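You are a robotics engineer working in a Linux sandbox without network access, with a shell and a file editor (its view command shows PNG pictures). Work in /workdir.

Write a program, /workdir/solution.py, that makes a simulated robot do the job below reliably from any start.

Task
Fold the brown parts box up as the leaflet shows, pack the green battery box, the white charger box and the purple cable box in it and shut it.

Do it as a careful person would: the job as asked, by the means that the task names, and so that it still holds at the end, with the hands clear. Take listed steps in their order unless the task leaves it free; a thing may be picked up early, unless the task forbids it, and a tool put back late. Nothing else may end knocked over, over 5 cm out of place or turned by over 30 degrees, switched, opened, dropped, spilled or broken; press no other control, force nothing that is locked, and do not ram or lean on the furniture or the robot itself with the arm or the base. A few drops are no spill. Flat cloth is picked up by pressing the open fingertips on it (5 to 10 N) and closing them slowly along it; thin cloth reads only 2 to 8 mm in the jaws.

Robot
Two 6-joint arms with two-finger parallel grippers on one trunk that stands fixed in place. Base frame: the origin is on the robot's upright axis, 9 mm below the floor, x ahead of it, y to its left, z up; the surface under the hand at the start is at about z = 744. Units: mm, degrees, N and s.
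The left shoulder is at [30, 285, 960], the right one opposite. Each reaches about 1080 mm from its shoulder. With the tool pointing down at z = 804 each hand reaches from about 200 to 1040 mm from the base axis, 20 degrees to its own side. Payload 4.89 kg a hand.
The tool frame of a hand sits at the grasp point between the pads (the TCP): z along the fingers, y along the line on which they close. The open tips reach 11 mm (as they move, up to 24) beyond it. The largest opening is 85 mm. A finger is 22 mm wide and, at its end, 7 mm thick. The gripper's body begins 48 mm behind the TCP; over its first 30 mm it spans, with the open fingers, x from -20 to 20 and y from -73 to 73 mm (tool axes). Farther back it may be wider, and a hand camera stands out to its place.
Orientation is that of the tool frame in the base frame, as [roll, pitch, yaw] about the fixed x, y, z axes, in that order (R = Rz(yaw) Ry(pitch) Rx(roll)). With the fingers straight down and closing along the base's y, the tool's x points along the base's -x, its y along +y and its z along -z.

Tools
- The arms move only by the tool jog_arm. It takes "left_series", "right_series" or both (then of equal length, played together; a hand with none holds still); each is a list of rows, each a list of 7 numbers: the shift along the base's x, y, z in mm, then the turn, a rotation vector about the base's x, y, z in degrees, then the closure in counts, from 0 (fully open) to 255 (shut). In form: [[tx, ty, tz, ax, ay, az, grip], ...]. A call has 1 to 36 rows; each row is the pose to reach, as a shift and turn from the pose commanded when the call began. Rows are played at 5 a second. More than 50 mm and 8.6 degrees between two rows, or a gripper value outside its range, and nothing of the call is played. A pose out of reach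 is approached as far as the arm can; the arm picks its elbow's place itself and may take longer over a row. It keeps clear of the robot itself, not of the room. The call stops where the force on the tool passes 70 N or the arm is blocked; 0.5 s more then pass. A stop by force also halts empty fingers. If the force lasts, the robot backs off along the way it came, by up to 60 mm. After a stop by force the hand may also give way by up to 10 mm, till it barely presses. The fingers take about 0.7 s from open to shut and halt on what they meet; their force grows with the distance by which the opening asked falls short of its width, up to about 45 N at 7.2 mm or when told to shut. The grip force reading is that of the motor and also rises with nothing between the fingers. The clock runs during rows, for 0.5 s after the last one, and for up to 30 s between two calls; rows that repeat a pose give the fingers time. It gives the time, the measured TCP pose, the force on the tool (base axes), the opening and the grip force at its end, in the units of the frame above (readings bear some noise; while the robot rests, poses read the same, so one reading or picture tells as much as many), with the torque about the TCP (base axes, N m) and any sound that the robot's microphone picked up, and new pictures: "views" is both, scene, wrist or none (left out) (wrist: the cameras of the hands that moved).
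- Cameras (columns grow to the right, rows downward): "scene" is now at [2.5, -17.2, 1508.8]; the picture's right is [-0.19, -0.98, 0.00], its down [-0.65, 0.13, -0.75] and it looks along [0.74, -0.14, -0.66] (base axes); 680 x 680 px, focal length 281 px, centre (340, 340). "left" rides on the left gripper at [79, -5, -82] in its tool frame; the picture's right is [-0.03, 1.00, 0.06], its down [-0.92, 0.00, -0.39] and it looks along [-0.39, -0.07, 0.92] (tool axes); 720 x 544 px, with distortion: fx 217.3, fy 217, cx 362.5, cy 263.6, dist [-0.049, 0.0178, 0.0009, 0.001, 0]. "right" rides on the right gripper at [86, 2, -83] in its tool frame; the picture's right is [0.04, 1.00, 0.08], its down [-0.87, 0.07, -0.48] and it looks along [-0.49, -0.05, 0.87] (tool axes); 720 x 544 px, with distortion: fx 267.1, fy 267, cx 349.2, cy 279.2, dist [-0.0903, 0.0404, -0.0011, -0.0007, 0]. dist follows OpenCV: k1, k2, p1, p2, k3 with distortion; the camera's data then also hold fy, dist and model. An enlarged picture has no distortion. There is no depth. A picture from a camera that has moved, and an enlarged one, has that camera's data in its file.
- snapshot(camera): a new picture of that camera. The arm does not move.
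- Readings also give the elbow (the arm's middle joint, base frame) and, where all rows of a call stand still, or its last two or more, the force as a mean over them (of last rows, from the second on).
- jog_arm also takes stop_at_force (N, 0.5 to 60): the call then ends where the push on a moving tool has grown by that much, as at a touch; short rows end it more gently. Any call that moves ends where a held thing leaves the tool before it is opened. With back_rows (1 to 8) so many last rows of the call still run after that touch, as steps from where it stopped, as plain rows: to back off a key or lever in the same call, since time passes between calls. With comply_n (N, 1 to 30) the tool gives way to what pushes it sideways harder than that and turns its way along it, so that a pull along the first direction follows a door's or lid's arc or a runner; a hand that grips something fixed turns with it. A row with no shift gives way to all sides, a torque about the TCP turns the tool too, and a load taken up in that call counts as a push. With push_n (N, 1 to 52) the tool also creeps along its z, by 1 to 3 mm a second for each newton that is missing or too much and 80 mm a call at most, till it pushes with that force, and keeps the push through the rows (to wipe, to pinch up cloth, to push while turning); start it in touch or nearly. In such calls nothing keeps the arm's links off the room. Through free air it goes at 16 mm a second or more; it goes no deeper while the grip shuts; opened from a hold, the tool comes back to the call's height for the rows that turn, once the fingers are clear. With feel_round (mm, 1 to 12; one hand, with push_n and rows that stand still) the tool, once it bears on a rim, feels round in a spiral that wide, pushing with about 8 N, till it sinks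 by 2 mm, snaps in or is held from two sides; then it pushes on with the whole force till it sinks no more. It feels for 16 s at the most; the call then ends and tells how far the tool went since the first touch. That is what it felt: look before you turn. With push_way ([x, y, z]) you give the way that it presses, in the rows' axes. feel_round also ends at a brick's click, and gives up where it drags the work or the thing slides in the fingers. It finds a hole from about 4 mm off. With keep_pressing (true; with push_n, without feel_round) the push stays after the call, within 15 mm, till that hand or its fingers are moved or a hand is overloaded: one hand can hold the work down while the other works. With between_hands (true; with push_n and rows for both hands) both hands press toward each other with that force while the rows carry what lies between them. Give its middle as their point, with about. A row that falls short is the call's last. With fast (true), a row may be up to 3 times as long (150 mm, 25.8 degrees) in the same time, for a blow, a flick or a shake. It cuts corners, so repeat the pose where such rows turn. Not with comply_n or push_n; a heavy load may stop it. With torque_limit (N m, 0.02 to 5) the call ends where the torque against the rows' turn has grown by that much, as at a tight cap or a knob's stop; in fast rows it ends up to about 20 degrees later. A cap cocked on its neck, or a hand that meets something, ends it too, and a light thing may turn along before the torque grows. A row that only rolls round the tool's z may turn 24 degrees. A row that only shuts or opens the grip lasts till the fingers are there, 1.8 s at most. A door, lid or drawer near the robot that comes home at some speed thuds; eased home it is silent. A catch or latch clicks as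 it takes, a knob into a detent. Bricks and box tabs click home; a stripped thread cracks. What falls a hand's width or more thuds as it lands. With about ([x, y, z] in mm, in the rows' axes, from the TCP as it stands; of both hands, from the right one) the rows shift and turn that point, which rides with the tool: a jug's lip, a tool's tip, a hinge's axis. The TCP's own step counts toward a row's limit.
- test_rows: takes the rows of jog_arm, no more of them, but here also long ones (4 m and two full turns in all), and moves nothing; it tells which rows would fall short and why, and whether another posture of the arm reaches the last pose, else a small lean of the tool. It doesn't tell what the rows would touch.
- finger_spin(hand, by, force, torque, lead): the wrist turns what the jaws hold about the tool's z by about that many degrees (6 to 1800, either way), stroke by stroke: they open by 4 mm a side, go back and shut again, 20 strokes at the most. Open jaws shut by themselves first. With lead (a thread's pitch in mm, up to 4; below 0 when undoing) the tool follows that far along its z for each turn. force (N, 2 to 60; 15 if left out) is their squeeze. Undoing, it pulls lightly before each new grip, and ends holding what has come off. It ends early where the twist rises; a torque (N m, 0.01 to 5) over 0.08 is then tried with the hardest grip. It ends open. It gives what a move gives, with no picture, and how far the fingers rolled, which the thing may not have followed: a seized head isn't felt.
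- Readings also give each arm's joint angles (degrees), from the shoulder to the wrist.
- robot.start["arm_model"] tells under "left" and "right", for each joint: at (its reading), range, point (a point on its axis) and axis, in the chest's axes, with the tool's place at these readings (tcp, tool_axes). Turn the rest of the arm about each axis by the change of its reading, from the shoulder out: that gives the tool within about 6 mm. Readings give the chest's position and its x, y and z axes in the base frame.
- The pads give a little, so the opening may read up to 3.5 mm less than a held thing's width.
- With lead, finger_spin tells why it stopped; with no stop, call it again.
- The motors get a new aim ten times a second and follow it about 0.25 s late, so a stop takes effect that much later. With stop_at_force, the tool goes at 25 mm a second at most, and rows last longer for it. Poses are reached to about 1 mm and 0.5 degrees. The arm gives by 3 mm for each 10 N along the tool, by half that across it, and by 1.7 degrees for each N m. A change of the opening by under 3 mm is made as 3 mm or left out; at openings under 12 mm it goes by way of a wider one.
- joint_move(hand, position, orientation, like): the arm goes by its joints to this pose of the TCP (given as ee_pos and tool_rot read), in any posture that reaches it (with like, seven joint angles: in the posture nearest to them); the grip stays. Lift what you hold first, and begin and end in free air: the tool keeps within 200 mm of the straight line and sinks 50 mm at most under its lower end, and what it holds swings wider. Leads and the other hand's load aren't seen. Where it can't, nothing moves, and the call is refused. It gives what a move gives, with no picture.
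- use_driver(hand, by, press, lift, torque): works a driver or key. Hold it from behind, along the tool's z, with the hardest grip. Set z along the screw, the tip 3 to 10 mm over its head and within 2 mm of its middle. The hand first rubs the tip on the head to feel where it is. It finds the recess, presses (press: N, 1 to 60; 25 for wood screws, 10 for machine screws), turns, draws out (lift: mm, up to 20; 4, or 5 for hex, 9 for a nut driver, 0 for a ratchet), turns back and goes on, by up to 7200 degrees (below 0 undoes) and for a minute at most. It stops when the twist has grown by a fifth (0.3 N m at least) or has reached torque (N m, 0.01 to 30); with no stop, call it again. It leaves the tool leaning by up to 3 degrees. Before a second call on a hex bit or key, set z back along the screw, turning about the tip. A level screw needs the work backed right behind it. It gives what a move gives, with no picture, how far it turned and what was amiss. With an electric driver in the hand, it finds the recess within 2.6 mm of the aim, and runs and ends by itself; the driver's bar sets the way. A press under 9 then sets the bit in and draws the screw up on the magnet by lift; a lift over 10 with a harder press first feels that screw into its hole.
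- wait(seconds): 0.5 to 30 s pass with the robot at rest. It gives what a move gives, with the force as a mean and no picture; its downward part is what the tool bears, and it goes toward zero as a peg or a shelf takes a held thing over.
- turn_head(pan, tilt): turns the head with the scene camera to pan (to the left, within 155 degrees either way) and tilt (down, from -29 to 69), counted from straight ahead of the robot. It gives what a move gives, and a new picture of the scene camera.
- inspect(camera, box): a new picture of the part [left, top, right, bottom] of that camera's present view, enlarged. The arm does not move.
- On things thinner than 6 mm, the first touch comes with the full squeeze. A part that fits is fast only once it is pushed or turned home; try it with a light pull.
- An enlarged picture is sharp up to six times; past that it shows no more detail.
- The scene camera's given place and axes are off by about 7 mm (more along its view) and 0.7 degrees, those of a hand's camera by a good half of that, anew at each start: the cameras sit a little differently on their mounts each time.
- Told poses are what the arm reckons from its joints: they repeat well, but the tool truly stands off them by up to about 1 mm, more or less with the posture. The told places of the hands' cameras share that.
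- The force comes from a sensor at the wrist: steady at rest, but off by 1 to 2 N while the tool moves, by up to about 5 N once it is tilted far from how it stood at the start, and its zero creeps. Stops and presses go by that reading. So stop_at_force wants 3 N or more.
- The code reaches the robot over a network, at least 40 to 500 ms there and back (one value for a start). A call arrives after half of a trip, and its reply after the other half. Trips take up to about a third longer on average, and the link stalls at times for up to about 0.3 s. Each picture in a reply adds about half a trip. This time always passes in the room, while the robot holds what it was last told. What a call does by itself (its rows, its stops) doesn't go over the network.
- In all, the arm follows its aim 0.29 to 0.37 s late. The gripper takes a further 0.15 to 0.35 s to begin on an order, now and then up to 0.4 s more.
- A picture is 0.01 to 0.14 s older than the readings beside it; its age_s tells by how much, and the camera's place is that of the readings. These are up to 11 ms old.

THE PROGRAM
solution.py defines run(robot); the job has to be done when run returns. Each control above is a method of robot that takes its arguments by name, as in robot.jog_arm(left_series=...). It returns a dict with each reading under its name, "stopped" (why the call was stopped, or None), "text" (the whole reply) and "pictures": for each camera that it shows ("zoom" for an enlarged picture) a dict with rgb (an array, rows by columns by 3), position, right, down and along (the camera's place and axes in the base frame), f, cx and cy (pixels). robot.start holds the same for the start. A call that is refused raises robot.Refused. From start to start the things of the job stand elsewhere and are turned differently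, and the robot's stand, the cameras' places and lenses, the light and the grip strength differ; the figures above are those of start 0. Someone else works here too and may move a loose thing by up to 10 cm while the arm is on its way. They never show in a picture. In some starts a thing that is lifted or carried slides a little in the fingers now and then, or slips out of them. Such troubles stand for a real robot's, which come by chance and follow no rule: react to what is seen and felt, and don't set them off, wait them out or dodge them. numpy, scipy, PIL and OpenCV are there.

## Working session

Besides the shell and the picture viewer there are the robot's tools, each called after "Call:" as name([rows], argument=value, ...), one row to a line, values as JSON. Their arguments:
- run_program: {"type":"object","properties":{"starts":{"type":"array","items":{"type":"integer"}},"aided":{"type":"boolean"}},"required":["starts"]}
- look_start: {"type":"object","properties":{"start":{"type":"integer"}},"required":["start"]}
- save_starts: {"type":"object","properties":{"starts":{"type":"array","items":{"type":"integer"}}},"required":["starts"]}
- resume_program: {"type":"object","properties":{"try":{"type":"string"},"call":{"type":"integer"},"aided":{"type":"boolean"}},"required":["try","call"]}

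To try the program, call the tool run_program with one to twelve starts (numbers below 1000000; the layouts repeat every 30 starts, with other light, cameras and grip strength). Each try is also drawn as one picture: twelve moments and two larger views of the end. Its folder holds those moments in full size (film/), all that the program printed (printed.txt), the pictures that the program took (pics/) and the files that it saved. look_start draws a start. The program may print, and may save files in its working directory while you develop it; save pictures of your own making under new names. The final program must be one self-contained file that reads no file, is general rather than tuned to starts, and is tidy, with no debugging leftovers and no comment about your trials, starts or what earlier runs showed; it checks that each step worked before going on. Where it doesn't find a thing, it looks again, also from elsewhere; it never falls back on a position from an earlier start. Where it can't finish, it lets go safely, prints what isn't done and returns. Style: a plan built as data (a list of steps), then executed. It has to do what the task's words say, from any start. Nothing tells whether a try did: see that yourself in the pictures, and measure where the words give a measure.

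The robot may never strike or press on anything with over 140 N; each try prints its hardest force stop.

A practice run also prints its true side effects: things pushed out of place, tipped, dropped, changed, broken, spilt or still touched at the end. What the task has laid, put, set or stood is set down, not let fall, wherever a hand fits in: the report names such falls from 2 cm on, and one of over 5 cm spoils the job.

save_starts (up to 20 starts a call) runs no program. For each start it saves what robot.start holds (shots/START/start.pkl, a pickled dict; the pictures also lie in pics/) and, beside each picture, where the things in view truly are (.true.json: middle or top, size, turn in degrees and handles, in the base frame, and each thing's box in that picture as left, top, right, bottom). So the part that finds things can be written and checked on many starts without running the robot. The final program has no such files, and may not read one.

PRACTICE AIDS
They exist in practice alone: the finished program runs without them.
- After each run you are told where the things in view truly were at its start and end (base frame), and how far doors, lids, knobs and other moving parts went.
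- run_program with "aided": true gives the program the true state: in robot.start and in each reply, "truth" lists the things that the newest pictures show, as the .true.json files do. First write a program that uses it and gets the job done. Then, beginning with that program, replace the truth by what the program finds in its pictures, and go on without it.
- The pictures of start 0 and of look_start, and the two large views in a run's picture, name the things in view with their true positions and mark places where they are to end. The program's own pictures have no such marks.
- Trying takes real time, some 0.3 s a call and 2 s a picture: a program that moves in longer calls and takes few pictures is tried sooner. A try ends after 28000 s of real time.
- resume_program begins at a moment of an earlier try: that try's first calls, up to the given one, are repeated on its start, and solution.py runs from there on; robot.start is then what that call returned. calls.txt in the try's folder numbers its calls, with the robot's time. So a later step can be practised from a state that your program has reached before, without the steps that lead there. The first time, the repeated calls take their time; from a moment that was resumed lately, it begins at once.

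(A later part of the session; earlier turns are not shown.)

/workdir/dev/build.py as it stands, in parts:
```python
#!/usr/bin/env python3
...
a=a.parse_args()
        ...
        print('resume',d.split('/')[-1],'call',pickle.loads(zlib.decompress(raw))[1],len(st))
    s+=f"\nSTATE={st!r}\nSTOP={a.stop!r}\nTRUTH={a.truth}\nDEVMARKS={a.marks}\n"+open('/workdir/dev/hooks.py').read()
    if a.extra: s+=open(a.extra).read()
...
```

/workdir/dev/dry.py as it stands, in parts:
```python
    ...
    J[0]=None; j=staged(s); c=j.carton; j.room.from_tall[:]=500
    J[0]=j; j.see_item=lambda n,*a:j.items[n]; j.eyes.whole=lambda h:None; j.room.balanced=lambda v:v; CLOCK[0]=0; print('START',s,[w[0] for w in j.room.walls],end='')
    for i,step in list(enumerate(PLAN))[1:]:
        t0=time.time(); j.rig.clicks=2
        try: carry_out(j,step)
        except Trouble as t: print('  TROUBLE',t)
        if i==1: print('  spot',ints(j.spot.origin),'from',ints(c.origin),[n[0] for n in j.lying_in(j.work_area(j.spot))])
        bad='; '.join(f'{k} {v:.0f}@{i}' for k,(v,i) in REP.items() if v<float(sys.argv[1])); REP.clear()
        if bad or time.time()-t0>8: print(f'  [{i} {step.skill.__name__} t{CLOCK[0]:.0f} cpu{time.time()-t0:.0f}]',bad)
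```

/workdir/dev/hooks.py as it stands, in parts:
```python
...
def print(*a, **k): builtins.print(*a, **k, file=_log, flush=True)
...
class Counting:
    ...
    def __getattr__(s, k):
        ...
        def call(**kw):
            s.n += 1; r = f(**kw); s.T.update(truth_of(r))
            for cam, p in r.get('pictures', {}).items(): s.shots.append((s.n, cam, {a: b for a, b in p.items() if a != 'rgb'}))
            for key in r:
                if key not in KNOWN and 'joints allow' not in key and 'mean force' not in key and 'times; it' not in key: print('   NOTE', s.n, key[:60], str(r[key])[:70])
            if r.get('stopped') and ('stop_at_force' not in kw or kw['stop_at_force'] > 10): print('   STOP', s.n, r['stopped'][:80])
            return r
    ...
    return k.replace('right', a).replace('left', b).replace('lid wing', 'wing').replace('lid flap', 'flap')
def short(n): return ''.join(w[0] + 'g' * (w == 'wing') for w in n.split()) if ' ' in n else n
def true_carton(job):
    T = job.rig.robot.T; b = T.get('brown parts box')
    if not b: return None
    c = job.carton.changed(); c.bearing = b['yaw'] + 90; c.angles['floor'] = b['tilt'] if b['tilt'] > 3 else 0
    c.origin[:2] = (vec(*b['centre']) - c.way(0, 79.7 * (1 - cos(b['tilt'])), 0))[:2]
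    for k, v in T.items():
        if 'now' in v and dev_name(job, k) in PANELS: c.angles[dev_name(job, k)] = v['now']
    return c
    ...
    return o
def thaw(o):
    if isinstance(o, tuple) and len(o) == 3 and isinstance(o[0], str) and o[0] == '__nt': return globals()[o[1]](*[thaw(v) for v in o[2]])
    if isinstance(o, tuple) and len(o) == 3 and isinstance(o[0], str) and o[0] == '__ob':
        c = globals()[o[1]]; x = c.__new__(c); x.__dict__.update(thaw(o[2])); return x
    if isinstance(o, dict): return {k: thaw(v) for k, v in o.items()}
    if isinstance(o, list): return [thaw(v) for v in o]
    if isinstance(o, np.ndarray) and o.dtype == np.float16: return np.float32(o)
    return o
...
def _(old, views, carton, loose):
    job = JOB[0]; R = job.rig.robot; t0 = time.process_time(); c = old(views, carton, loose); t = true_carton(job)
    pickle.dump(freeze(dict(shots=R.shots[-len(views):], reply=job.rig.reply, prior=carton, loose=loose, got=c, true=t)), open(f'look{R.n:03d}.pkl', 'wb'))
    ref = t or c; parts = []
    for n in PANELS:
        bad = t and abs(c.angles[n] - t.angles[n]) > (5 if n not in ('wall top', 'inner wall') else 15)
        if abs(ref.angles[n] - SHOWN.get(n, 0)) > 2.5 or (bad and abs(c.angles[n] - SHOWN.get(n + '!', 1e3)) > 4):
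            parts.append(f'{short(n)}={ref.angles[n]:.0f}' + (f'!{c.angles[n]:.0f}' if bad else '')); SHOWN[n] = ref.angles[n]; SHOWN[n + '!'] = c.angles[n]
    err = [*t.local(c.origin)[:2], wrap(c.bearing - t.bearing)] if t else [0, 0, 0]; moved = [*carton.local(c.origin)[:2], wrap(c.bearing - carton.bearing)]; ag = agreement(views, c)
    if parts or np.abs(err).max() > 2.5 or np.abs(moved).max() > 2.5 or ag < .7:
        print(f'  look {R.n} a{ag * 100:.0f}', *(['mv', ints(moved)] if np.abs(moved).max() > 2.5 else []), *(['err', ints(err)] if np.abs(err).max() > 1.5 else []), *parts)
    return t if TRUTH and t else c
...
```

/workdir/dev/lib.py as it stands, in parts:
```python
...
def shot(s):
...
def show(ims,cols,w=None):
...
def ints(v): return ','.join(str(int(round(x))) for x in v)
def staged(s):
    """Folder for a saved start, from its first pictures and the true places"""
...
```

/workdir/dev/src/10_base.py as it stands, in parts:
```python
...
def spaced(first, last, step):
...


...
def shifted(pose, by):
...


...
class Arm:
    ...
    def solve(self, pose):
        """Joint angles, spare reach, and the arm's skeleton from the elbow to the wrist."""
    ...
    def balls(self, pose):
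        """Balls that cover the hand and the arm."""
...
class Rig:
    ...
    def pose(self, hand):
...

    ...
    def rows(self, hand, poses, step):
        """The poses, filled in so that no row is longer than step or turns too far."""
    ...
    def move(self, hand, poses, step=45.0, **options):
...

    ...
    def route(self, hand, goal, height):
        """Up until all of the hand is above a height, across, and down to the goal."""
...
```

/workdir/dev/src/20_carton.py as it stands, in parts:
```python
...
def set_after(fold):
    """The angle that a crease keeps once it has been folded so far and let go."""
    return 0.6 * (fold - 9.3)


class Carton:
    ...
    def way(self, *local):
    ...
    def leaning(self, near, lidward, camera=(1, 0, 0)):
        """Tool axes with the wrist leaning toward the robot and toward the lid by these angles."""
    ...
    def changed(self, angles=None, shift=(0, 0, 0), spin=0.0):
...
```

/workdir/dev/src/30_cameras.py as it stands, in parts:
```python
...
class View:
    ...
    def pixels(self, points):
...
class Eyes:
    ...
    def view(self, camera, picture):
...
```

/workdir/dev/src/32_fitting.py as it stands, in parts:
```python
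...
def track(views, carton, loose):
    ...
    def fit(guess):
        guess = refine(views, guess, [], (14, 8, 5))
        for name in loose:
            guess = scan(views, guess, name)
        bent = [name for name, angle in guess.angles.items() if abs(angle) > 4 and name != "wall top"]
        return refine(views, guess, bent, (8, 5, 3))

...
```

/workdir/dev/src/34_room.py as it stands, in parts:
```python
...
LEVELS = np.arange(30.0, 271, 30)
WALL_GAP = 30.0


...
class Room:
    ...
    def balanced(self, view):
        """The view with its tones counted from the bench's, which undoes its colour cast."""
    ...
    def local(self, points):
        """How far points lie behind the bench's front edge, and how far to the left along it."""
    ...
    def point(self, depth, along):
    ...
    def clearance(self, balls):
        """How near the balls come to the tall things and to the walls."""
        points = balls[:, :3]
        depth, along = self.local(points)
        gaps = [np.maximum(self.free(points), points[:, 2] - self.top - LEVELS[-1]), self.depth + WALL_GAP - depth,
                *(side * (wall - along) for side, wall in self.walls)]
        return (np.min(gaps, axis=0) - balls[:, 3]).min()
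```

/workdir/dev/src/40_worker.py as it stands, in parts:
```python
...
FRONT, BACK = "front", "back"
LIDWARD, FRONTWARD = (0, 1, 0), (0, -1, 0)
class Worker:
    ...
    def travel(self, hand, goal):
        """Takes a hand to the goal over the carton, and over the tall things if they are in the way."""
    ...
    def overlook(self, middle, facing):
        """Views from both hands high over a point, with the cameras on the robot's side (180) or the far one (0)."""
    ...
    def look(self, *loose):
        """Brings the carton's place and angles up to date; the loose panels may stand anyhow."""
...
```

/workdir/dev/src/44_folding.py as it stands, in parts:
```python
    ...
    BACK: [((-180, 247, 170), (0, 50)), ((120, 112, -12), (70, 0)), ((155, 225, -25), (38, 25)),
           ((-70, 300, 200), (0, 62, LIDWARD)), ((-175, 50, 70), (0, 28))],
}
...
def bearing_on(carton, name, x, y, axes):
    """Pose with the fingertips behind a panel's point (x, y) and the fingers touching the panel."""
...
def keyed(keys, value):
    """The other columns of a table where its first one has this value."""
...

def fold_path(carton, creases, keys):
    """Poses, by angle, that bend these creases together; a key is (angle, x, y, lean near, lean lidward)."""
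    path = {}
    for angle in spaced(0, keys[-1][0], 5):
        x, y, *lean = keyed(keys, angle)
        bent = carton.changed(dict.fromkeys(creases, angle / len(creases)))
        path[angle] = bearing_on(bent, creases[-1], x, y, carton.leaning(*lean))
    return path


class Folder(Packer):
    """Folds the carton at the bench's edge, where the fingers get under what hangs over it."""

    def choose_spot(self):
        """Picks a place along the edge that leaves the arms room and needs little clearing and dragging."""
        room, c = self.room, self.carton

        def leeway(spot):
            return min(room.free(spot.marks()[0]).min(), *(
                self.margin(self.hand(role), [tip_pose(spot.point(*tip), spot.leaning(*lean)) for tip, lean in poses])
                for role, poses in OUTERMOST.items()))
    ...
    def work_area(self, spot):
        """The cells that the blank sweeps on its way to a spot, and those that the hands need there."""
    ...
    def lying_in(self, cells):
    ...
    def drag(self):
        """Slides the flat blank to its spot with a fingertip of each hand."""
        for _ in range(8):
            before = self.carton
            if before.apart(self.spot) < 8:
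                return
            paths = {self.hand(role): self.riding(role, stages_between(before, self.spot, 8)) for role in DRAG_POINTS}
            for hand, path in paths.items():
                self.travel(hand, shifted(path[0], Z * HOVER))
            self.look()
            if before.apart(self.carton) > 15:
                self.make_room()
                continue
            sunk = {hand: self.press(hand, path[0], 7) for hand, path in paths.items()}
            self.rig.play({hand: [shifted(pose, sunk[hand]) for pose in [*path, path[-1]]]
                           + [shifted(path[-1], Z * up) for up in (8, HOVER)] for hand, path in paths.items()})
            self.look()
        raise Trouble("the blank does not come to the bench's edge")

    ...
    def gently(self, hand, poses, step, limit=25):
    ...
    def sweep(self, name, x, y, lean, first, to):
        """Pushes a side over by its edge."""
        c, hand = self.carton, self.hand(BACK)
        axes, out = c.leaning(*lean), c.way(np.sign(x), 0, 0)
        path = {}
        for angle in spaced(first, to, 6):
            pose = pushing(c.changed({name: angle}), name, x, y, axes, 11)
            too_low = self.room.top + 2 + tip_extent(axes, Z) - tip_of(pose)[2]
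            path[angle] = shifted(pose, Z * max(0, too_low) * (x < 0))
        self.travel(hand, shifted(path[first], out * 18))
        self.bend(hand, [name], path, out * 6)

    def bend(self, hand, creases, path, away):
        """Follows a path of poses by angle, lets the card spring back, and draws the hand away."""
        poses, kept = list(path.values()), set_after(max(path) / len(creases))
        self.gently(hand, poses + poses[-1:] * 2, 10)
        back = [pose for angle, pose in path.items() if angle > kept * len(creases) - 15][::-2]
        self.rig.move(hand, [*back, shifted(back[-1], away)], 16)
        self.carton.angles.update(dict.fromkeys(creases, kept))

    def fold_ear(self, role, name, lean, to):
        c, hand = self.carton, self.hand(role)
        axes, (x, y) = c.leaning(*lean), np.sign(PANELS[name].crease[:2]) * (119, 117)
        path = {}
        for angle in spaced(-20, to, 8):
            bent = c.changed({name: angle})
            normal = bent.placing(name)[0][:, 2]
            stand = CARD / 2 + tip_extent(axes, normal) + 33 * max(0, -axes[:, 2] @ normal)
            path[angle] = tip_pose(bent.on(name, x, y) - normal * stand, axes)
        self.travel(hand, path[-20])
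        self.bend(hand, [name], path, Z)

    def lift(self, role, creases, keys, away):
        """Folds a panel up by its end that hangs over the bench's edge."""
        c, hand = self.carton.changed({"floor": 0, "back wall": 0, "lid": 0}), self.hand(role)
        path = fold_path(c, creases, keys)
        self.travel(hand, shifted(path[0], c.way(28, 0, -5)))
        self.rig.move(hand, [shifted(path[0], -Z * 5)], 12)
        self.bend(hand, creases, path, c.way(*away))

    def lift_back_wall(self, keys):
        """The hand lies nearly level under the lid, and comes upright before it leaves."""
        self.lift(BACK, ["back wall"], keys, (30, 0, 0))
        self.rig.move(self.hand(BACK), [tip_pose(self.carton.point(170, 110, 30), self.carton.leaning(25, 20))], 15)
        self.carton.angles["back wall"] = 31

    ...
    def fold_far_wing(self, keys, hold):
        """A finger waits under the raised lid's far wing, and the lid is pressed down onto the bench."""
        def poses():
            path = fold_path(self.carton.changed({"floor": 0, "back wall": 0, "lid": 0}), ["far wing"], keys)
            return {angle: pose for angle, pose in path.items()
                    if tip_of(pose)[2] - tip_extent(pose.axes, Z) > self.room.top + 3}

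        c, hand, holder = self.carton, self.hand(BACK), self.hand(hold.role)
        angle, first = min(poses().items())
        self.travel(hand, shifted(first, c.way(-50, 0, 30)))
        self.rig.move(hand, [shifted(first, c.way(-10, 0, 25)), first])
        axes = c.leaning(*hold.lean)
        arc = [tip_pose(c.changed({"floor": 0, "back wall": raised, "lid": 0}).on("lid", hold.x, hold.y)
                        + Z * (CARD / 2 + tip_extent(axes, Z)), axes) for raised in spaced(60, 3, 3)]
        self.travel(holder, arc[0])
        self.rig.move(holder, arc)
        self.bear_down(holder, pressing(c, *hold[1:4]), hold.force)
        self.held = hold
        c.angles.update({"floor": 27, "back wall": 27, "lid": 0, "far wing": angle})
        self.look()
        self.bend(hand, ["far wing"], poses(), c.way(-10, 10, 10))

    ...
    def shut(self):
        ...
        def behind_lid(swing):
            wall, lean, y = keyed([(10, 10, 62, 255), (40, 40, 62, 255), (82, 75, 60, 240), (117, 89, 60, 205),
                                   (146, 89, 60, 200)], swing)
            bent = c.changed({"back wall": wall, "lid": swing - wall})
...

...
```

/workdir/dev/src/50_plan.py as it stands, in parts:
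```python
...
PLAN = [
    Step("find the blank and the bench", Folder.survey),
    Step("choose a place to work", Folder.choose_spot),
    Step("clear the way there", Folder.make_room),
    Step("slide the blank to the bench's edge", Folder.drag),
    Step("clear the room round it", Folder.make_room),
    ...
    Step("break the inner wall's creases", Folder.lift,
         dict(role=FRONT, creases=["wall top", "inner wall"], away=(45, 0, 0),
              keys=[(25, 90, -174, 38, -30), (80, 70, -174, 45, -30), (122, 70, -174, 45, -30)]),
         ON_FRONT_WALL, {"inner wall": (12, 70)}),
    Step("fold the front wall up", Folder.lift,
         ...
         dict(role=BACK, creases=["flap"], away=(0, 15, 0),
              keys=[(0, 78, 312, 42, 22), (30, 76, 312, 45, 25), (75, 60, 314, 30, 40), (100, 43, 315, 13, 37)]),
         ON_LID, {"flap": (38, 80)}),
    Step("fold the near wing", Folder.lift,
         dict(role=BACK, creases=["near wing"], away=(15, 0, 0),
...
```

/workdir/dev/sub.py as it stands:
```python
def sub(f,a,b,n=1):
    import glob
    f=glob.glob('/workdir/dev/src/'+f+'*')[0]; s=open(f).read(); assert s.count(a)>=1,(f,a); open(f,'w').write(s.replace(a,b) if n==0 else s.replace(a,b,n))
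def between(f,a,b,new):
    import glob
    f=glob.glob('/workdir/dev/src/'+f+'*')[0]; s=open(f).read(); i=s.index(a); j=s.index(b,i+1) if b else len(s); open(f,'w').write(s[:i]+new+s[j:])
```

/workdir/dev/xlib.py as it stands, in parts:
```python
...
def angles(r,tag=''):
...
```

```bash
cd /workdir && for s in 20 1; do cat runs/027_start$s/log.txt | cut -c1-170; done; cat > /tmp/t.py <<'E'
exec(open('/workdir/dev/lib.py').read())
D=pickle.load(open('/workdir/runs/027_start20/body.pkl','rb'))
bad=[d for d in D if 'every row' not in d[3]]; print(len(bad)); 
for d in bad[:10]: print(ints(d[1][1]),ints(d[1][2]),ints(d[2]),d[3][:110])
good=[d for d in D if 'every row' in d[3]]
tr=lambda d:np.maximum(d[1][1:,0]-240,d[1][1:,2]-890).min()
print(sorted(int(tr(d)) for d in bad)[-15:],sorted(int(tr(d)) for d in good)[:15])
E
python3 /tmp/t.py
```

```text
   NOTE 9 stopped in row 12 (right hand) the force on the tool changed by as much as was asked; the commanded p
[0 survey 13 t25] top 733.7/733.0 edge 587,0 walls 1 handed 1
[1 choose_spot 13 t25] spot 642,31 -90 from 828,-22 -88 aside ['green']
  pick 24 green  left 0 0 w53.7 ask51.2 got53.9 19.0N
   NOTE 30 stopped in row 7 (left hand) the force on the tool changed by as much as was asked; the commanded p
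[2 make_room 36 t56] 
  look 51 a21 mv 138,-57,-9 err -36,2,-8
  look 67 a91 mv 10,-1,0
[3 drag 67 t94] 
[4 make_room 73 t99] 
  look 89 a91 fs=12
[5 break_far_side 89 t128] 
  look 103 a92 ns=77 nfe=-6!-0 nbe=-6!-0
[6 sweep 103 t154] 
  look 110 a93 fs=78 ffe=-10!1 fbe=-10!0
[7 sweep 110 t171] 
  look 126 a72 ns=73 nfe=73
[8 fold_ear 126 t200] 
  look 133 a75 fs=73 ffe=71
[9 fold_ear 133 t220] 
  look 149 a72 wt=54!31 iw=1!24
break the inner wall's creases: the inner wall stands at 1 degrees
  look 171 a73 wt=58!31 iw=1!29
break the inner wall's creases: the inner wall stands at 1 degrees
break the inner wall's creases: the inner wall stands at 1 degrees
Not done: break the inner wall's creases; fold the front wall up; roll the inner wall over the ears; press its tabs home; turn the near back ear in; turn the far back ear
   NOTE 9 stopped in row 11 (right hand) the force on the tool changed by as much as was asked; the commanded p
[0 survey 13 t24] top 736.1/736.0 edge 643,31 walls 1 handed -1
[1 choose_spot 13 t24] spot 704,-88 93 from 811,-73 105 aside []
[2 make_room 19 t32] 
  look 35 a96 mv 97,11,-10
  look 50 a96 mv 6,1,-2
[3 drag 65 t79] 
[4 make_room 71 t84] 
  look 87 a90 fs=12
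[5 break_far_side 87 t112] 
  look 101 a95 ns=77 nfe=-5!-0 nbe=-6!-0
[6 sweep 101 t136] 
  look 108 a95 fs=77 ffe=-9!1 fbe=-9!0
[7 sweep 108 t154] 
  look 124 a76 ns=72 nfe=73
[8 fold_ear 124 t181] 
  look 131 a79 fs=74 ffe=71
[9 fold_ear 131 t198] 
   NOTE 140 the right forearm leant on something, up to 91 N 
   NOTE 140 hardest press of base, trunk or arm so far 88 N
   NOTE 140 stops so far 1
   NOTE 140 stopped in row 4 (right hand) the arm was blocked (forearm on something outside); the commanded pose
   STOP 140 stopped in row 4 (right hand): the arm was blocked (forearm on something outside
break the inner wall's creases: a move of the right hand fell short: stopped in row 4 (right hand): the arm was blocked (forearm on something outside); the commanded pose
   NOTE 141 hardest press of base, trunk or arm so far 88 N
   NOTE 141 stops so far 1
   NOTE 142 hardest press of base, trunk or arm so far 88 N
   NOTE 142 stops so far 1
   NOTE 143 hardest press of base, trunk or arm so far 88 N
   NOTE 143 stops so far 1
   NOTE 144 hardest press of base, trunk or arm so far 88 N
   NOTE 144 stops so far 1
   NOTE 145 hardest press of base, trunk or arm so far 88 N
   NOTE 145 stops so far 1
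   NOTE 149 hardest press of base, trunk or arm so far 88 N
   NOTE 149 stops so far 1
   NOTE 153 hardest press of base, trunk or arm so far 88 N
   NOTE 153 stops so far 1
   NOTE 154 hardest press of base, trunk or arm so far 88 N
   NOTE 154 stops so far 1
   NOTE 155 hardest press of base, trunk or arm so far 88 N
   NOTE 155 stops so far 1
   NOTE 156 the right forearm leant on something, up to 36 N 
   NOTE 156 hardest press of base, trunk or arm so far 88 N
   NOTE 156 stops so far 2
   NOTE 156 stopped in row 4 (right hand) the arm was blocked; the commanded pose is now the measured one
   STOP 156 stopped in row 4 (right hand): the arm was blocked; the commanded pose is now th
break the inner wall's creases: a move of the right hand fell short: stopped in row 4 (right hand): the arm was blocked; the commanded pose is now the measured one
   NOTE 157 the right forearm leant on something, up to 35 N 
   NOTE 157 hardest press of base, trunk or arm so far 88 N
   NOTE 157 stops so far 3
   NOTE 157 stopped in row 4 (right hand) the arm was blocked; the commanded pose is now the measured one
   STOP 157 stopped in row 4 (right hand): the arm was blocked; the commanded pose is now th
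break the inner wall's creases: a move of the right hand fell short: stopped in row 4 (right hand): the arm was blocked; the commanded pose is now the measured one
   NOTE 158 the right forearm leant on something, up to 32 N 
   NOTE 158 hardest press of base, trunk or arm so far 88 N
   NOTE 158 stops so far 4
   NOTE 158 stopped in row 4 (right hand) the arm was blocked; the commanded pose is now the measured one
   STOP 158 stopped in row 4 (right hand): the arm was blocked; the commanded pose is now th
break the inner wall's creases: a move of the right hand fell short: stopped in row 4 (right hand): the arm was blocked; the commanded pose is now the measured one
   NOTE 159 the right forearm leant on something, up to 27 N 
   NOTE 159 hardest press of base, trunk or arm so far 88 N
   NOTE 159 stops so far 5
   NOTE 159 stopped in row 4 (right hand) the arm was blocked; the commanded pose is now the measured one
   STOP 159 stopped in row 4 (right hand): the arm was blocked; the commanded pose is now th
break the inner wall's creases: a move of the right hand fell short: stopped in row 4 (right hand): the arm was blocked; the commanded pose is now the measured one
Not done: break the inner wall's creases; fold the front wall up; roll the inner wall over the ears; press its tabs home; turn the near back ear in; turn the far back earTraceback (most recent call last):
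  File "/tmp/t.py", line 2, in <module>
    D=pickle.load(open('/workdir/runs/027_start20/body.pkl','rb'))
                  ~~~~^^^^^^^^^^^^^^^^^^^^^^^^^^^^^^^^^^^^^^^^^^^
FileNotFoundError: [Errno 2] No such file or directory: '/workdir/runs/027_start20/body.pkl'
```

```bash
cd /workdir; grep -h "wt=\|iw=" runs/01[345]*/log.txt | cut -c1-150 | head -30; cat > /tmp/t.py <<'E'
exec(open('/workdir/dev/lib.py').read())
rig,st,T=shot(1)
for f in sorted(glob.glob('/workdir/runs/027_start1/look1[345]*.pkl')):
    d=pickle.load(open(f,'rb')); r=d['reply']; rig.reply=r; p=rig.pose('right'); print(f[-11:],r['right_ee_pos'],r['right_joint angles'],*map(ints,rig.arms['right'].solve(p)[2]))
E
python3 /tmp/t.py; sed -n 132,145p runs/027_start1/calls.txt | tr '\n' ';'; ls runs/027_start1/film
```

```text
  mark 67 t146 off -1,2,0,1,0 Ff -2,0,2 Fb 5,1,25 w0.0 iw=11 fbe=-11 ffe=74 fs=76 nbe=-6 nfe=74 ns=74 wt=101
[9 crease] 69 t150 off -1,2,0,1,0 Ff -2,2,1 Fb 4,1,24 w0.0 fbe=-11 ffe=74 fs=76 nbe=-6 nfe=74 ns=74 wt=53
  mark 75 t164 off -1,3,0,1,0 Ff -1,0,0 Fb 4,0,26 w0.0 fw=87 fbe=-11 ffe=98 fs=73 nbe=-6 nfe=99 ns=71 wt=48
[10 lift front] 77 t168 off -1,3,0,1,0 Ff -2,2,1 Fb 4,0,26 w0.0 fw=44 fbe=-11 ffe=74 fs=73 nbe=-6 nfe=75 ns=71 wt=48
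  mark 81 t178 off 0,0,0,0,0 Ff -2,-1,1 Fb 4,0,25 w38.8 fw=96 iw=3 fbe=-11 ffe=119 fs=78 nbe=-6 nfe=120 ns=77 wt=61
  mark 83 t182 off 0,0,0,0,0 Ff 8,9,34 Fb 1,-1,24 w41.6 fw=94 iw=28 fbe=-11 ffe=125 fs=83 nbe=-6 nfe=125 ns=83 wt=55
  mark 85 t184 off 0,0,0,0,0 Ff 11,4,51 Fb -1,-1,23 w43.0 fw=94 iw=27 fbe=-11 ffe=126 fs=84 nbe=-6 nfe=126 ns=84 wt=58
  mark 87 t187 off 0,0,0,0,0 Ff 14,7,68 Fb -2,-2,22 w32.9 fw=93 iw=29 fbe=-10 ffe=126 fs=85 nbe=-6 nfe=126 ns=85 wt=58
FAIL 89 t189 off -1,1,0,0,0 Ff 2,-3,8 Fb 3,3,6 w20.6 fw=93 iw=17 fbe=-10 ffe=124 fs=85 nbe=-6 nfe=124 ns=85 wt=68
  mark 81 t178 off 0,0,0,0,0 Ff -3,0,0 Fb 3,0,25 w39.2 fw=81 iw=2 fbe=-10 ffe=91 fs=73 nbe=-6 nfe=92 ns=71 wt=54
  mark 83 t181 off 0,0,0,0,0 Ff 0,0,2 Fb 3,0,25 w39.2 iw=3 ffe=98 fs=75 nfe=100 ns=73 wt=66
  mark 85 t183 off 0,0,0,0,0 Ff 0,0,3 Fb 3,0,25 w39.2 fw=83 iw=5 ffe=104 fs=79 nfe=108 ns=78 wt=74
  mark 87 t185 off 0,0,0,0,0 Ff 0,0,4 Fb 2,0,25 w39.2 fw=86 iw=6 ffe=109 fs=83 nfe=113 ns=82 wt=77
  mark 89 t187 off 0,0,0,0,0 Ff 0,0,4 Fb 2,-1,25 w39.2 fw=88 ffe=112 fs=86 nfe=117 ns=86 wt=81
  mark 91 t189 off 0,0,0,0,0 Ff 0,1,5 Fb 2,-1,25 w39.2 fw=91 iw=7 ffe=115 fs=89 nfe=121 ns=89 wt=84
  mark 93 t191 off 0,0,0,0,0 Ff 1,1,11 Fb 1,-1,25 w39.5 iw=10 ns=90 wt=83
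  mark 95 t194 off 0,0,0,0,0 Ff 4,-2,17 Fb 1,0,24 w41.6 iw=17 fs=91 ns=92 wt=79
  mark 97 t196 off -1,0,0,0,0 Ff 8,-2,30 Fb 0,-1,24 w41.6 iw=20 wt=77
FAIL 98 t196 off -1,0,0,0,0 Ff 8,-2,30 Fb 0,-1,24 w41.6 iw=21
  mark 82 t176 off 0,0,0,0,0 Ff -2,2,1 Fb 0,-1,2 w0.0 fw=42 fbe=-11 ffe=87 fw=1 fs=90 nfe=74 ns=71 wt=48
  mark 85 t185 off 0,0,0,0,0 Ff -2,0,1 Fb 0,1,2 w39.2 fw=82 iw=1 ffe=89 nfe=94 wt=53
  mark 87 t188 off 0,0,0,0,0 Ff 0,-1,2 Fb 0,-1,2 w38.8 fw=90 iw=6 nfe=115 ns=87 wt=81
  mark 93 t198 off 0,0,0,0,0 Ff -1,0,1 Fb 0,0,1 w38.8 nfe=90 ns=90 wt=82
  mark 95 t200 off 0,1,0,0,0 Ff 0,-1,2 Fb 0,0,1 w38.8 iw=8 ffe=90 wt=94
  mark 97 t202 off 0,1,0,0,0 Ff -1,-1,3 Fb 0,1,1 w39.2 iw=12 fs=90 wt=102
  mark 99 t205 off 0,1,0,0,0 Ff 1,-2,6 Fb 0,0,1 w39.9 iw=24 wt=103
  mark 102 t209 off 0,1,0,-1,0 Ff 1,1,3 Fb 0,-1,0 w30.1 iw=40
  mark 105 t213 off -1,1,0,0,0 Ff 1,2,2 Fb -1,-1,1 w21.3 iw=56
  mark 107 t216 off 0,0,0,0,0 Ff -1,3,5 Fb 0,-2,1 w16.8 fw=89 iw=70 wt=95
  mark 109 t220 off 0,0,0,0,0 Ff 2,4,5 Fb -1,-4,1 w12.9 iw=89 wt=82
look131.pkl [617.6, -368.5, 959.3] [-15.1, 12.7, 0.0, 103.7, 111.8, 75.4, -18.7] 149,-444,1375 489,-536,1201 523,-406,1201 620,-432,1193
look136.pkl [618.2, -368.5, 959.1] [-15.1, 12.7, 0.0, 103.7, 111.7, 75.4, -18.7] 150,-444,1375 489,-536,1200 524,-406,1200 620,-432,1193
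look148.pkl [617.1, -368.9, 959.8] [-15.0, 12.7, 0.0, 103.5, 111.2, 75.7, -18.5] 150,-444,1375 490,-535,1202 525,-406,1202 621,-432,1193
look152.pkl [617.1, -368.9, 959.9] [-15.0, 12.7, 0.0, 103.5, 111.2, 75.7, -18.5] 150,-444,1375 490,-535,1202 525,-406,1202 621,-432,1194
132 201.4 s jog_arm;133 203.3 s jog_arm;134 203.4 s inspect;135 203.5 s snapshot;136 203.6 s snapshot;137 205.4 s jog_arm;138 207.0 s jog_arm;139 207.9 s jog_arm;140 210.3 s jog_arm;141 211.9 s jog_arm;142 213.4 s jog_arm;143 214.5 s wait;144 216.9 s jog_arm;145 220.9 s jog_arm;00_0s.png
01_25s.png
02_37s.png
03_58s.png
04_75s.png
05_88s.png
06_109s.png
07_123s.png
08_151s.png
09_177s.png
10_203s.png
11_237s.png
```

View /workdir/runs/027_start1/film.png

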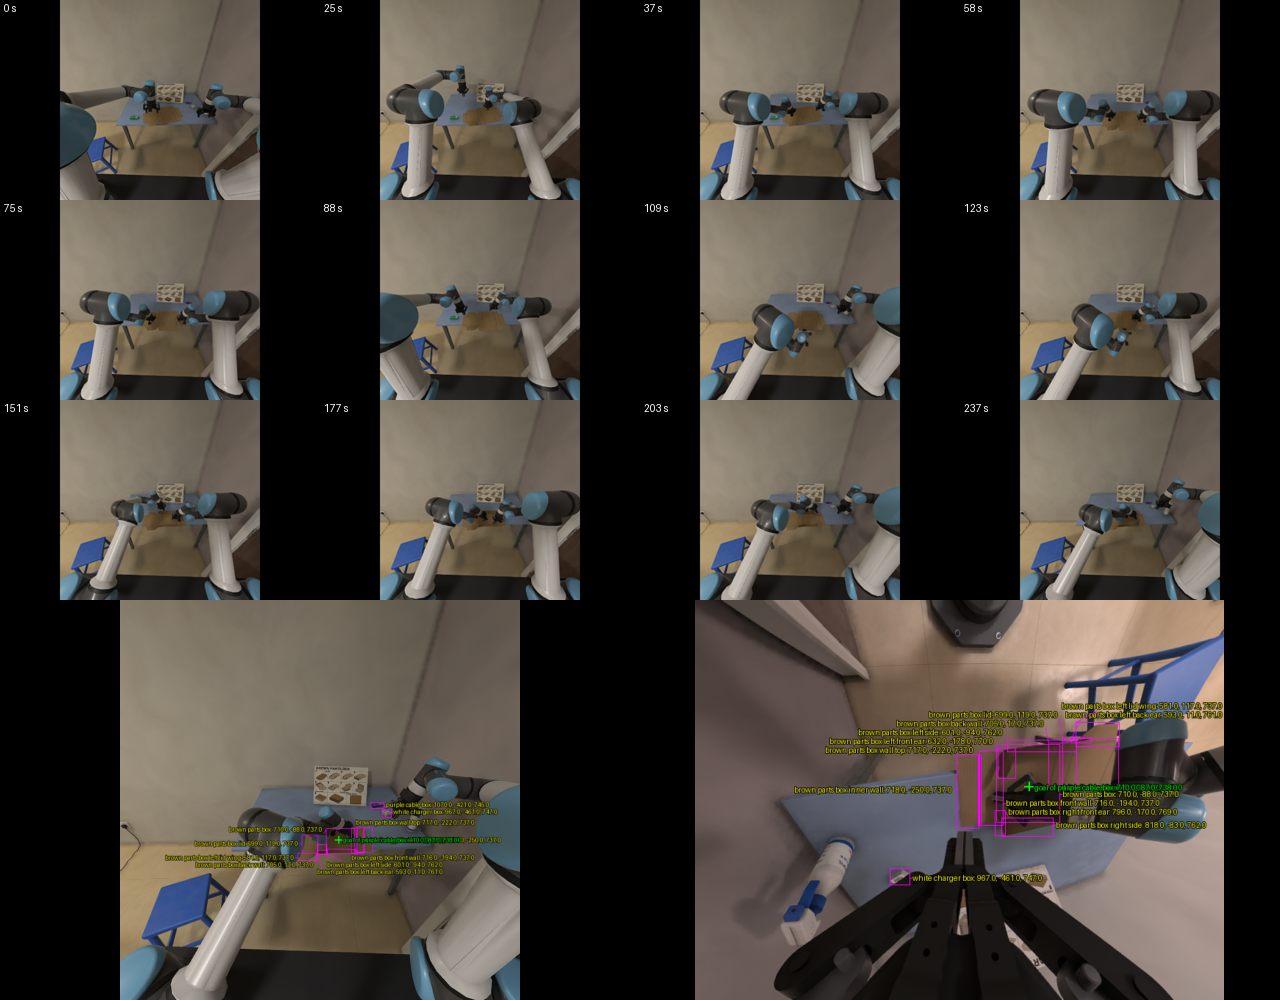

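```bash
cd /workdir && cat >> dev/lib.py <<'E'
import zlib
_h=open('/workdir/dev/hooks.py').read(); exec(_h[_h.index('def thaw'):_h.index('JOB = [')]); exec(_h[_h.index('def short'):_h.index('def true_carton')])
def rundir(r): return sorted(glob.glob(f'/workdir/runs/{r}')+glob.glob(f'/workdir/runs/{r}_*'))[0]
def state(r,i):
    _,n,j,rig=pickle.loads(zlib.decompress(open(f'{rundir(r)}/state{i}.pkl','rb').read())); j=thaw(j); j.rig=j.eyes.rig=thaw(rig); return j
def dumped(r,f,j):
    """a look/item dump with its views"""
    d=thaw(pickle.load(open(f'{rundir(r)}/{f}.pkl','rb'))); j.rig.reply=d['reply']; V=[]
    for n,cam,p in d['shots']:
        p['rgb']=cv2.imread(f'{rundir(r)}/pics/{n:03d}_{cam}.png')[...,::-1]; v=j.room.balanced(j.eyes.view('scene' if cam=='zoom' else cam,p)); v.rgb=p['rgb']; V.append(v)
    return d,V
E
cat > /tmp/t.py <<'E'
exec(open('/workdir/dev/lib.py').read())
j=state('027_start1',9); r=j.room; c=j.carton
print('ends',r.ends,r.walls,'wall pts',ints(r.point(-300,r.walls[0][1])),ints(r.point(0,r.walls[0][1])))
path=fold_path(c,['wall top','inner wall'],PLAN[10].options['keys']); goal=shifted(path[0],c.way(28,0,-5))
for p in j.rig.rows('right',j.rig.route('right',goal,r.top+85),45)[:8]:
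    b=j.rig.arms['right'].balls(p); k=np.argmin(r.local(b[:,:3])[1]-b[:,3]); print(ints(j.rig.arms['right'].solve(p)[0]),ints(b[k]),int(r.clearance(b)))
ims=[]
for s in (1,26,4):
    j=staged(s); r=j.room; v=j.eyes.first['scene']; im=np.uint8(255*(shot(s)[1]['pictures']['scene']['rgb']/255)**.7).copy()
    P=np.array([[r.point(d,r.ends[0]+a)*(1,1,0)+Z*9 for a in range(200,-200,-1)] for d in range(300,-700,-2)]); o=cv2.remap(im,np.float32(v.pixels(P)),None,1)
    o[:,200]=(255,0,0); o[:,240]=(0,255,0); o[::50,190:210]=(255,255,0); o[150]=(255,0,0); ims.append(o)
show(ims,3,330)
E
python3 /tmp/t.py
```

```text
ends [-554.6  645.1] [(-1, np.float64(-584.5920356645352))] wall pts 378,-695,736 678,-680,736
-15,13,104,112,76,-18 485,-554,1201,47 87
-15,11,111,122,72,-15 456,-548,1170,47 95
-15,11,117,133,68,-12 428,-542,1136,47 103
-16,11,124,146,65,-9 400,-535,1099,47 111
-15,14,130,160,61,-5 375,-528,1058,47 119
-15,18,135,176,58,-2 353,-521,1015,47 128
-15,25,139,193,56,1 335,-513,970,47 136
-15,33,138,201,56,1 335,-513,928,47 136
```

View /workdir/dev/v.png

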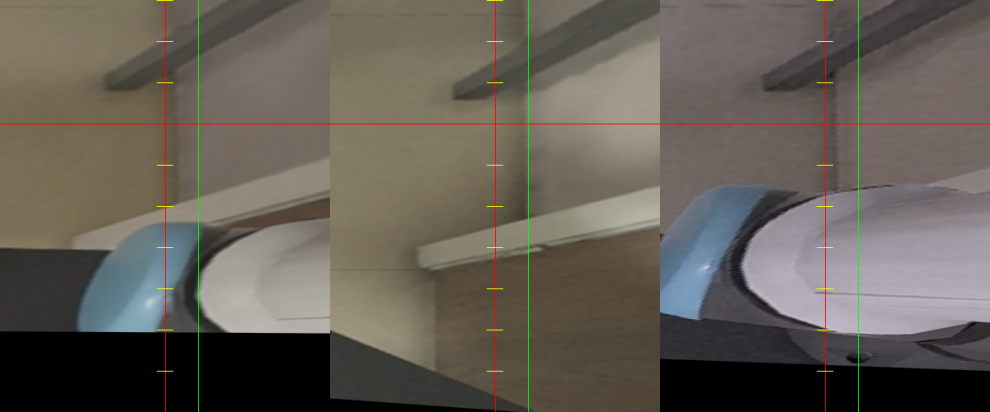

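```bash
cd /workdir; cat > /tmp/t.py <<'E'
exec(open('/workdir/dev/lib.py').read())
ims=[]; raw=[]
def rect(v,r):
    im=np.uint8(255*(v.rgb/255)**.7).copy()
    P=np.array([[r.point(d,r.ends[0]+a)*(1,1,0)+Z*9 for a in range(200,-100,-1)] for d in range(-150,-450,-1)]); o=cv2.remap(im,np.float32(v.pixels(P)),None,1)
    o[::4,::50]=(255,255,0); o[::50,::4]=(255,255,0); o[:,200]=(255,0,0); o[150]=(255,0,0); return o
for run,fs in (('027_start1',('look087','look136')),('027_start20',('look089',))):
    j=state(run,9)
    for f in fs:
        d,V=dumped(run,f,j); ims.append(rect(V[2],j.room)); raw.append(np.uint8(255*(V[2].rgb[:360,:360]/255)**.7))
show(ims+raw,3,330)
E
python3 /tmp/t.py
```

```text
[ WARN:0@0.291] global loadsave.cpp:275 findDecoder imread_('/workdir/runs/027_start1/pics/085_zoom.png'): can't open/read file: check file path/integrity
Traceback (most recent call last):
  File "/tmp/t.py", line 10, in <module>
    d,V=dumped(run,f,j); ims.append(rect(V[2],j.room)); raw.append(np.uint8(255*(V[2].rgb[:360,:360]/255)**.7))
        ~~~~~~^^^^^^^^^
  File "<string>", line 57, in dumped
TypeError: 'NoneType' object is not subscriptable
```

View /workdir/dev/v.png

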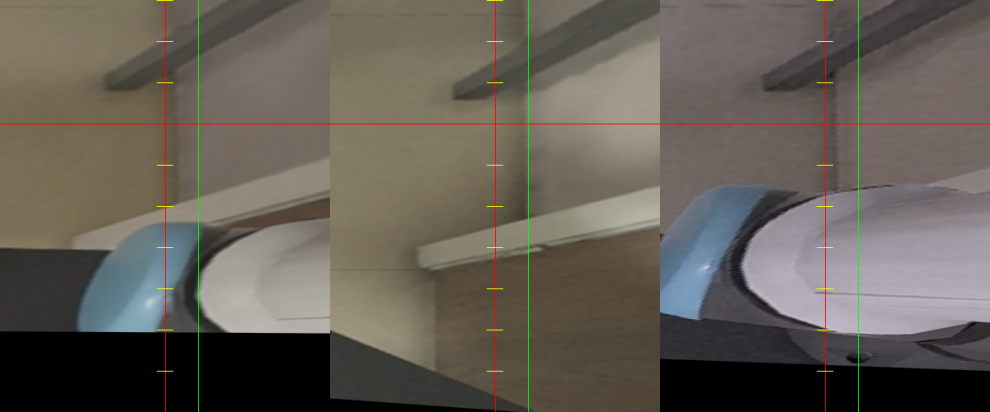

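```bash
cd /workdir && ls runs/027_start1/pics/*.png | xargs -n1 basename | tr '\n' ' '; grep -c "inspect\|snapshot" runs/027_start1/calls.txt; cat runs/027_start1/printed.txt | tail -3; du -sh runs/027_start1
```

```text
000_left.png 000_right.png 000_scene.png 002_left.png 003_right.png 006_left.png 007_right.png 008_zoom.png 013_zoom.png 015_left.png 016_right.png 020_left.png 021_right.png 022_zoom.png 023_zoom.png 027_zoom.png 028_left.png 029_right.png 040_zoom.png 041_left.png 042_right.png 045_zoom.png 046_left.png 047_right.png 057_zoom.png 058_left.png 059_right.png 063_zoom.png 064_left.png 065_right.png 074_zoom.png 075_left.png 076_right.png 080_left.png 081_right.png 082_zoom.png 083_zoom.png 086_zoom.png 087_left.png 088_right.png 101_zoom.png 102_left.png 103_right.png 106_zoom.png 107_left.png 108_right.png 118_zoom.png 119_left.png 120_right.png 127_zoom.png 128_left.png 129_right.png 134_zoom.png 135_left.png 136_right.png 146_zoom.png 147_left.png 148_right.png 154_zoom.png 155_left.png 156_right.png 160_zoom.png 161_left.png 162_right.png 173_zoom.png 174_left.png 175_right.png 178_zoom.png 179_left.png 180_right.png 67
37M	runs/027_start1
```

```bash
cd /workdir && python3 - <<'E'
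s=open('/workdir/dev/lib.py').read()
s=s.replace("""    for n,cam,p in d['shots']:
        p['rgb']=cv2.imread(f'{rundir(r)}/pics/{n:03d}_{cam}.png')""","""    for n,cam,p in d['shots']:
        p['rgb']=cv2.imread(picfile(r,n))""")
s+='''def picfile(r,n):
    calls=[int(l.split()[0]) for l in open(rundir(r)+'/calls.txt') if l.split()[-1] in('inspect','snapshot','turn_head')]
    files=sorted(glob.glob(rundir(r)+'/pics/*.png'),key=lambda f:int(f.split('/')[-1].split('_')[0]))
    return files[calls.index(n)-len(calls)]
'''
open('/workdir/dev/lib.py','w').write(s)
E
python3 /tmp/t.py
```

```text
(no output)
```

View /workdir/dev/v.png

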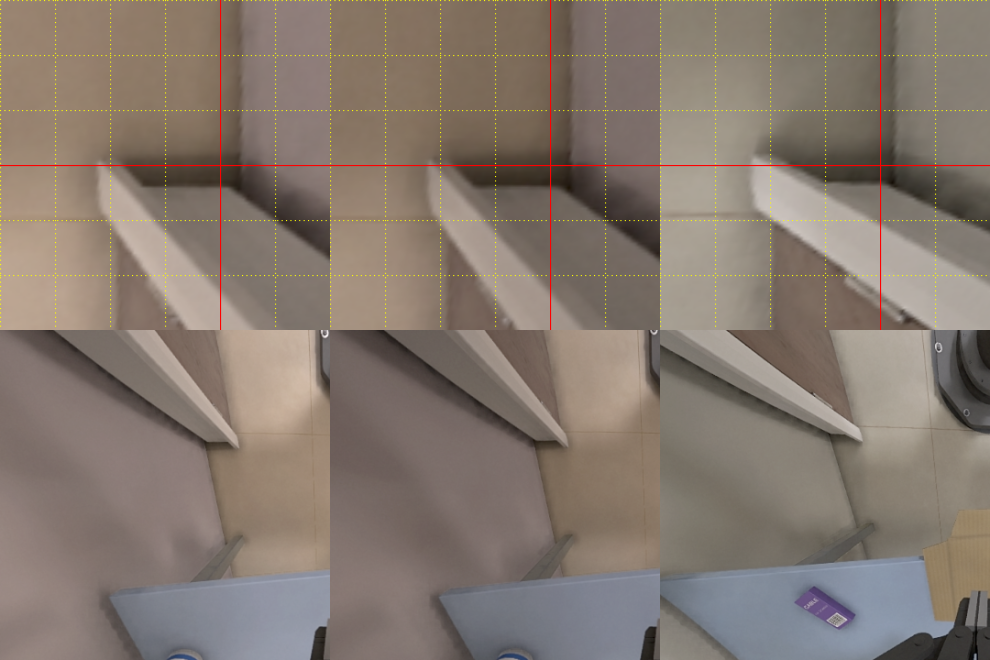

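```bash
cd /workdir && python3 - <<'E'
exec(open('/workdir/dev/sub.py').read())
sub('34','WALL_GAP = 30.0\n','''WALL_GAP = 15.0
# From this far in front of the bench on, a door frame may stand out from a side wall by this much.
FRAME_AHEAD, FRAME_OUT = 288.0, 132.0
''')
sub('34','''self.depth + WALL_GAP - depth,
                *(side * (wall - along) for side, wall in self.walls)]
''','''self.depth + WALL_GAP - depth]
        for off in (side * (wall - along) for side, wall in self.walls):
            gaps += [off, np.hypot(np.maximum(depth + FRAME_AHEAD, 0), np.maximum(off - FRAME_OUT, 0))]
''')
sub('44','''for hand, path in paths.items()})
            self.look()''','''for hand, path in paths.items()})
            self.carton = self.spot.changed(shift=0.06 * (before.origin - self.spot.origin))
            self.look()''')
between('44','def fold_path(','\n\nclass Folder','''def fold_path(carton, name, keys):
    """Poses, by angle, that bend a panel's crease; a key is (angle, x, y, lean near, lean lidward)."""
    path, touched = {}, "inner wall" if name == "wall top" else name
    for angle in spaced(0, keys[-1][0], 5):
        x, y, *lean = keyed(keys, angle)
        bent = carton.changed({"floor": 0, "back wall": 0, "lid": 0, name: angle})
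        path[angle] = bearing_on(bent, touched, x, y, carton.leaning(*lean))
    return path
''')
sub('44','self.bend(hand, [name], path','self.bend(hand, name, path',0)
between('44','    def bend(','    def fold_ear','''    def bend(self, hand, name, path, away):
        """Follows a path of poses by angle, lets the card spring back, and draws the hand away."""
        poses, kept = list(path.values()), set_after(max(path))
        self.gently(hand, poses + poses[-1:] * 2, 10)
        back = [pose for angle, pose in path.items() if angle > kept - 18][::-2]
        self.rig.move(hand, [*back, shifted(back[-1], away)], 16)
        self.carton.angles[name] = kept

''')
sub('20','''    """The angle that a crease keeps once it has been folded so far and let go."""
    return 0.6 * (fold - 9.3)''','''    """About the angle that a crease keeps once a finger has pushed it so far and let go."""
    return 0.6 * (fold - 20)''')
sub('44','if angle > kept - 18]','if angle > kept - 10]')
between('44','    def lift(','    def lift_back_wall','''    def lift(self, role, name, keys, away):
        """Folds a panel up by its end that hangs over the bench's edge."""
        c, hand = self.carton, self.hand(role)
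        path = fold_path(c, name, keys)
        self.travel(hand, shifted(path[0], c.way(26, 0, -5)))
        self.rig.move(hand, [shifted(path[0], -Z * 5)], 12)
        self.bend(hand, name, path, c.way(*away))

''')
sub('44','self.lift(BACK, ["back wall"]','self.lift(BACK, "back wall"')
sub('44','''            path = fold_path(self.carton.changed({"floor": 0, "back wall": 0, "lid": 0}), ["far wing"], keys)
            return {angle: pose for angle, pose in path.items()''','''            return {angle: pose for angle, pose in fold_path(self.carton, "far wing", keys).items()''')
sub('44','self.bend(hand, ["far wing"]','self.bend(hand, "far wing"')
sub('50','creases=["wall top", "inner wall"]','name="wall top"')
for n in ('front wall','flap','near wing'): sub('50',f'creases=["{n}"]',f'name="{n}"')
sub('50','{"inner wall": (12, 70)}','{"wall top": (38, 90)}')
sub('32',' if abs(angle) > 4 and name != "wall top"]',' if abs(angle) > 4]')
s=open('/workdir/dev/hooks.py').read().replace("and 'times; it' not in key:","and 'times; it' not in key and 'so far' not in key and 'stopped in row' not in key:").replace("(5 if n not in ('wall top', 'inner wall') else 15)","(5 if n not in ('wall top', 'inner wall') and t.angles[n] > -3 else 15)"); open('/workdir/dev/hooks.py','w').write(s)
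s=open('/workdir/dev/dry.py').read().replace("for i,step in list(enumerate(PLAN))[1:]:","for i,step in list(enumerate(PLAN))[1:]:\n        if step.skill.__name__ in os.environ.get('SKIP',''): continue\n        if i==1: j.overlook(c.point(0,70,0),180); j.overlook(c.point(0,70,0),0)").replace("if bad or time.time()-t0>8: print(f'  [{i} {step.skill.__name__} t{CLOCK[0]:.0f} cpu{time.time()-t0:.0f}]',bad)","if bad: print(f' [{i}]',bad,end='')").replace("f'{k} {v:.0f}@{i}' for","f'{k} {v:.0f}'+f'@{i}'*('V' in os.environ) for").replace("j.work_area(j.spot))])","j.work_area(j.spot))],end='')").replace("print('START',s,[w[0] for w in j.room.walls],end='')","print('\\n',s,end='')").replace("print('  TROUBLE',t)","print(f' [{i}] TROUBLE',str(t)[:30],end='')").replace("ints(j.spot.origin),'from',ints(c.origin),[n[0] for n in j.lying_in(j.work_area(j.spot))]","ints(j.spot.origin[:2]),''.join(n[0] for n in j.lying_in(j.work_area(j.spot)))"); open('/workdir/dev/dry.py','w').write(s)
s=open('/workdir/dev/x2.py').read().replace('<-590','<-600'); open('/workdir/dev/x2.py','w').write(s)
E
export OMP_NUM_THREADS=1; (SKIP=pack,make_room python3 dev/dry.py -7 $(seq 0 14) > /tmp/a.txt & SKIP=pack,make_room python3 dev/dry.py -7 $(seq 15 29) > /tmp/b.txt; wait); cat /tmp/a.txt /tmp/b.txt | cut -c1-250
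```

```text
 0  spot 670,62 pw
 1  spot 692,19 g
 2  spot 685,108 
 3  spot 728,18 g
 4  spot 683,58 g
 5  spot 704,54 g
 6  spot 668,40 g
 7  spot 658,85 g
 8  spot 718,36 g
 9  spot 657,140 g
 10  spot 654,205 p
 11  spot 677,32 p
 12  spot 633,92  [16] B slack -15
 13  spot 667,-29 p
 14  spot 677,79 p
 15  spot 687,51 p
 16  spot 641,-25 p
 17  spot 656,23 
 18  spot 651,225 g
 19  spot 665,131  [24] B room -11
 20  spot 630,23 g [16] B slack -13 [18] B room -14
 21  spot 674,-66 g
 22  spot 650,89  [24] B room -10
 23  spot 626,40 gp [18] B room -36 [24] B room -20
 24  spot 654,71 g
 25  spot 671,205 pw
 26 [1] TROUBLE there is no place at the bench  spot 499,424 pw [7] B slack -160 [8] F slack -55 [10] hands -85; F slack -195 [11] hands -78; F slack -266 [12] B slack -101 [15] B slack -76 [17] B slack -147; B room -21 [18] B room -48 [24] B slack -
 27  spot 729,67 p
 28  spot 622,173 g [10] F slack -38 [11] F slack -29 [16] B slack -12
 29  spot 647,92 pw [24] B room -9
```

```bash
cd /workdir && python3 - <<'E'
exec(open('/workdir/dev/sub.py').read())
sub('50','(0, 78, 312, 42, 22), (30, 76, 312, 45, 25), (75, 60, 314, 30, 40), (100, 43, 315, 13, 37)','(0, 78, 312, 42, 15), (30, 76, 312, 40, 18), (65, 66, 314, 20, 28), (100, 45, 315, 10, 25)')
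sub('44','(10, 10, 62, 255), (40, 40, 62, 255), (82, 75, 60, 240)','(10, 10, 52, 262), (40, 40, 52, 258), (82, 75, 58, 240)')
sub('44','((-70, 300, 200), (0, 62, LIDWARD))','((104, 312, -15), (42, 15)), ((-70, 300, 200), (0, 52, LIDWARD))')
E
export OMP_NUM_THREADS=1; V=1 SKIP=pack,make_room python3 dev/dry.py -7 20 23 28 29 19; python3 dev/build.py --truth --extra dev/x2.py
```

```text
 20  spot 630,23 g [16] B slack -13@126,115,7|35,63,129,253,117,23
 23  spot 626,40 gp [18] B room -9@73,336,2 [24] B room -13@0,306,44
 28  spot 626,68 g [18] B room -14@73,336,2 [24] B room -28@0,306,81
 29  spot 648,77 pw [24] B room -7@0,306,81
 19  spot 666,116  [24] B room -9@0,306,44
```

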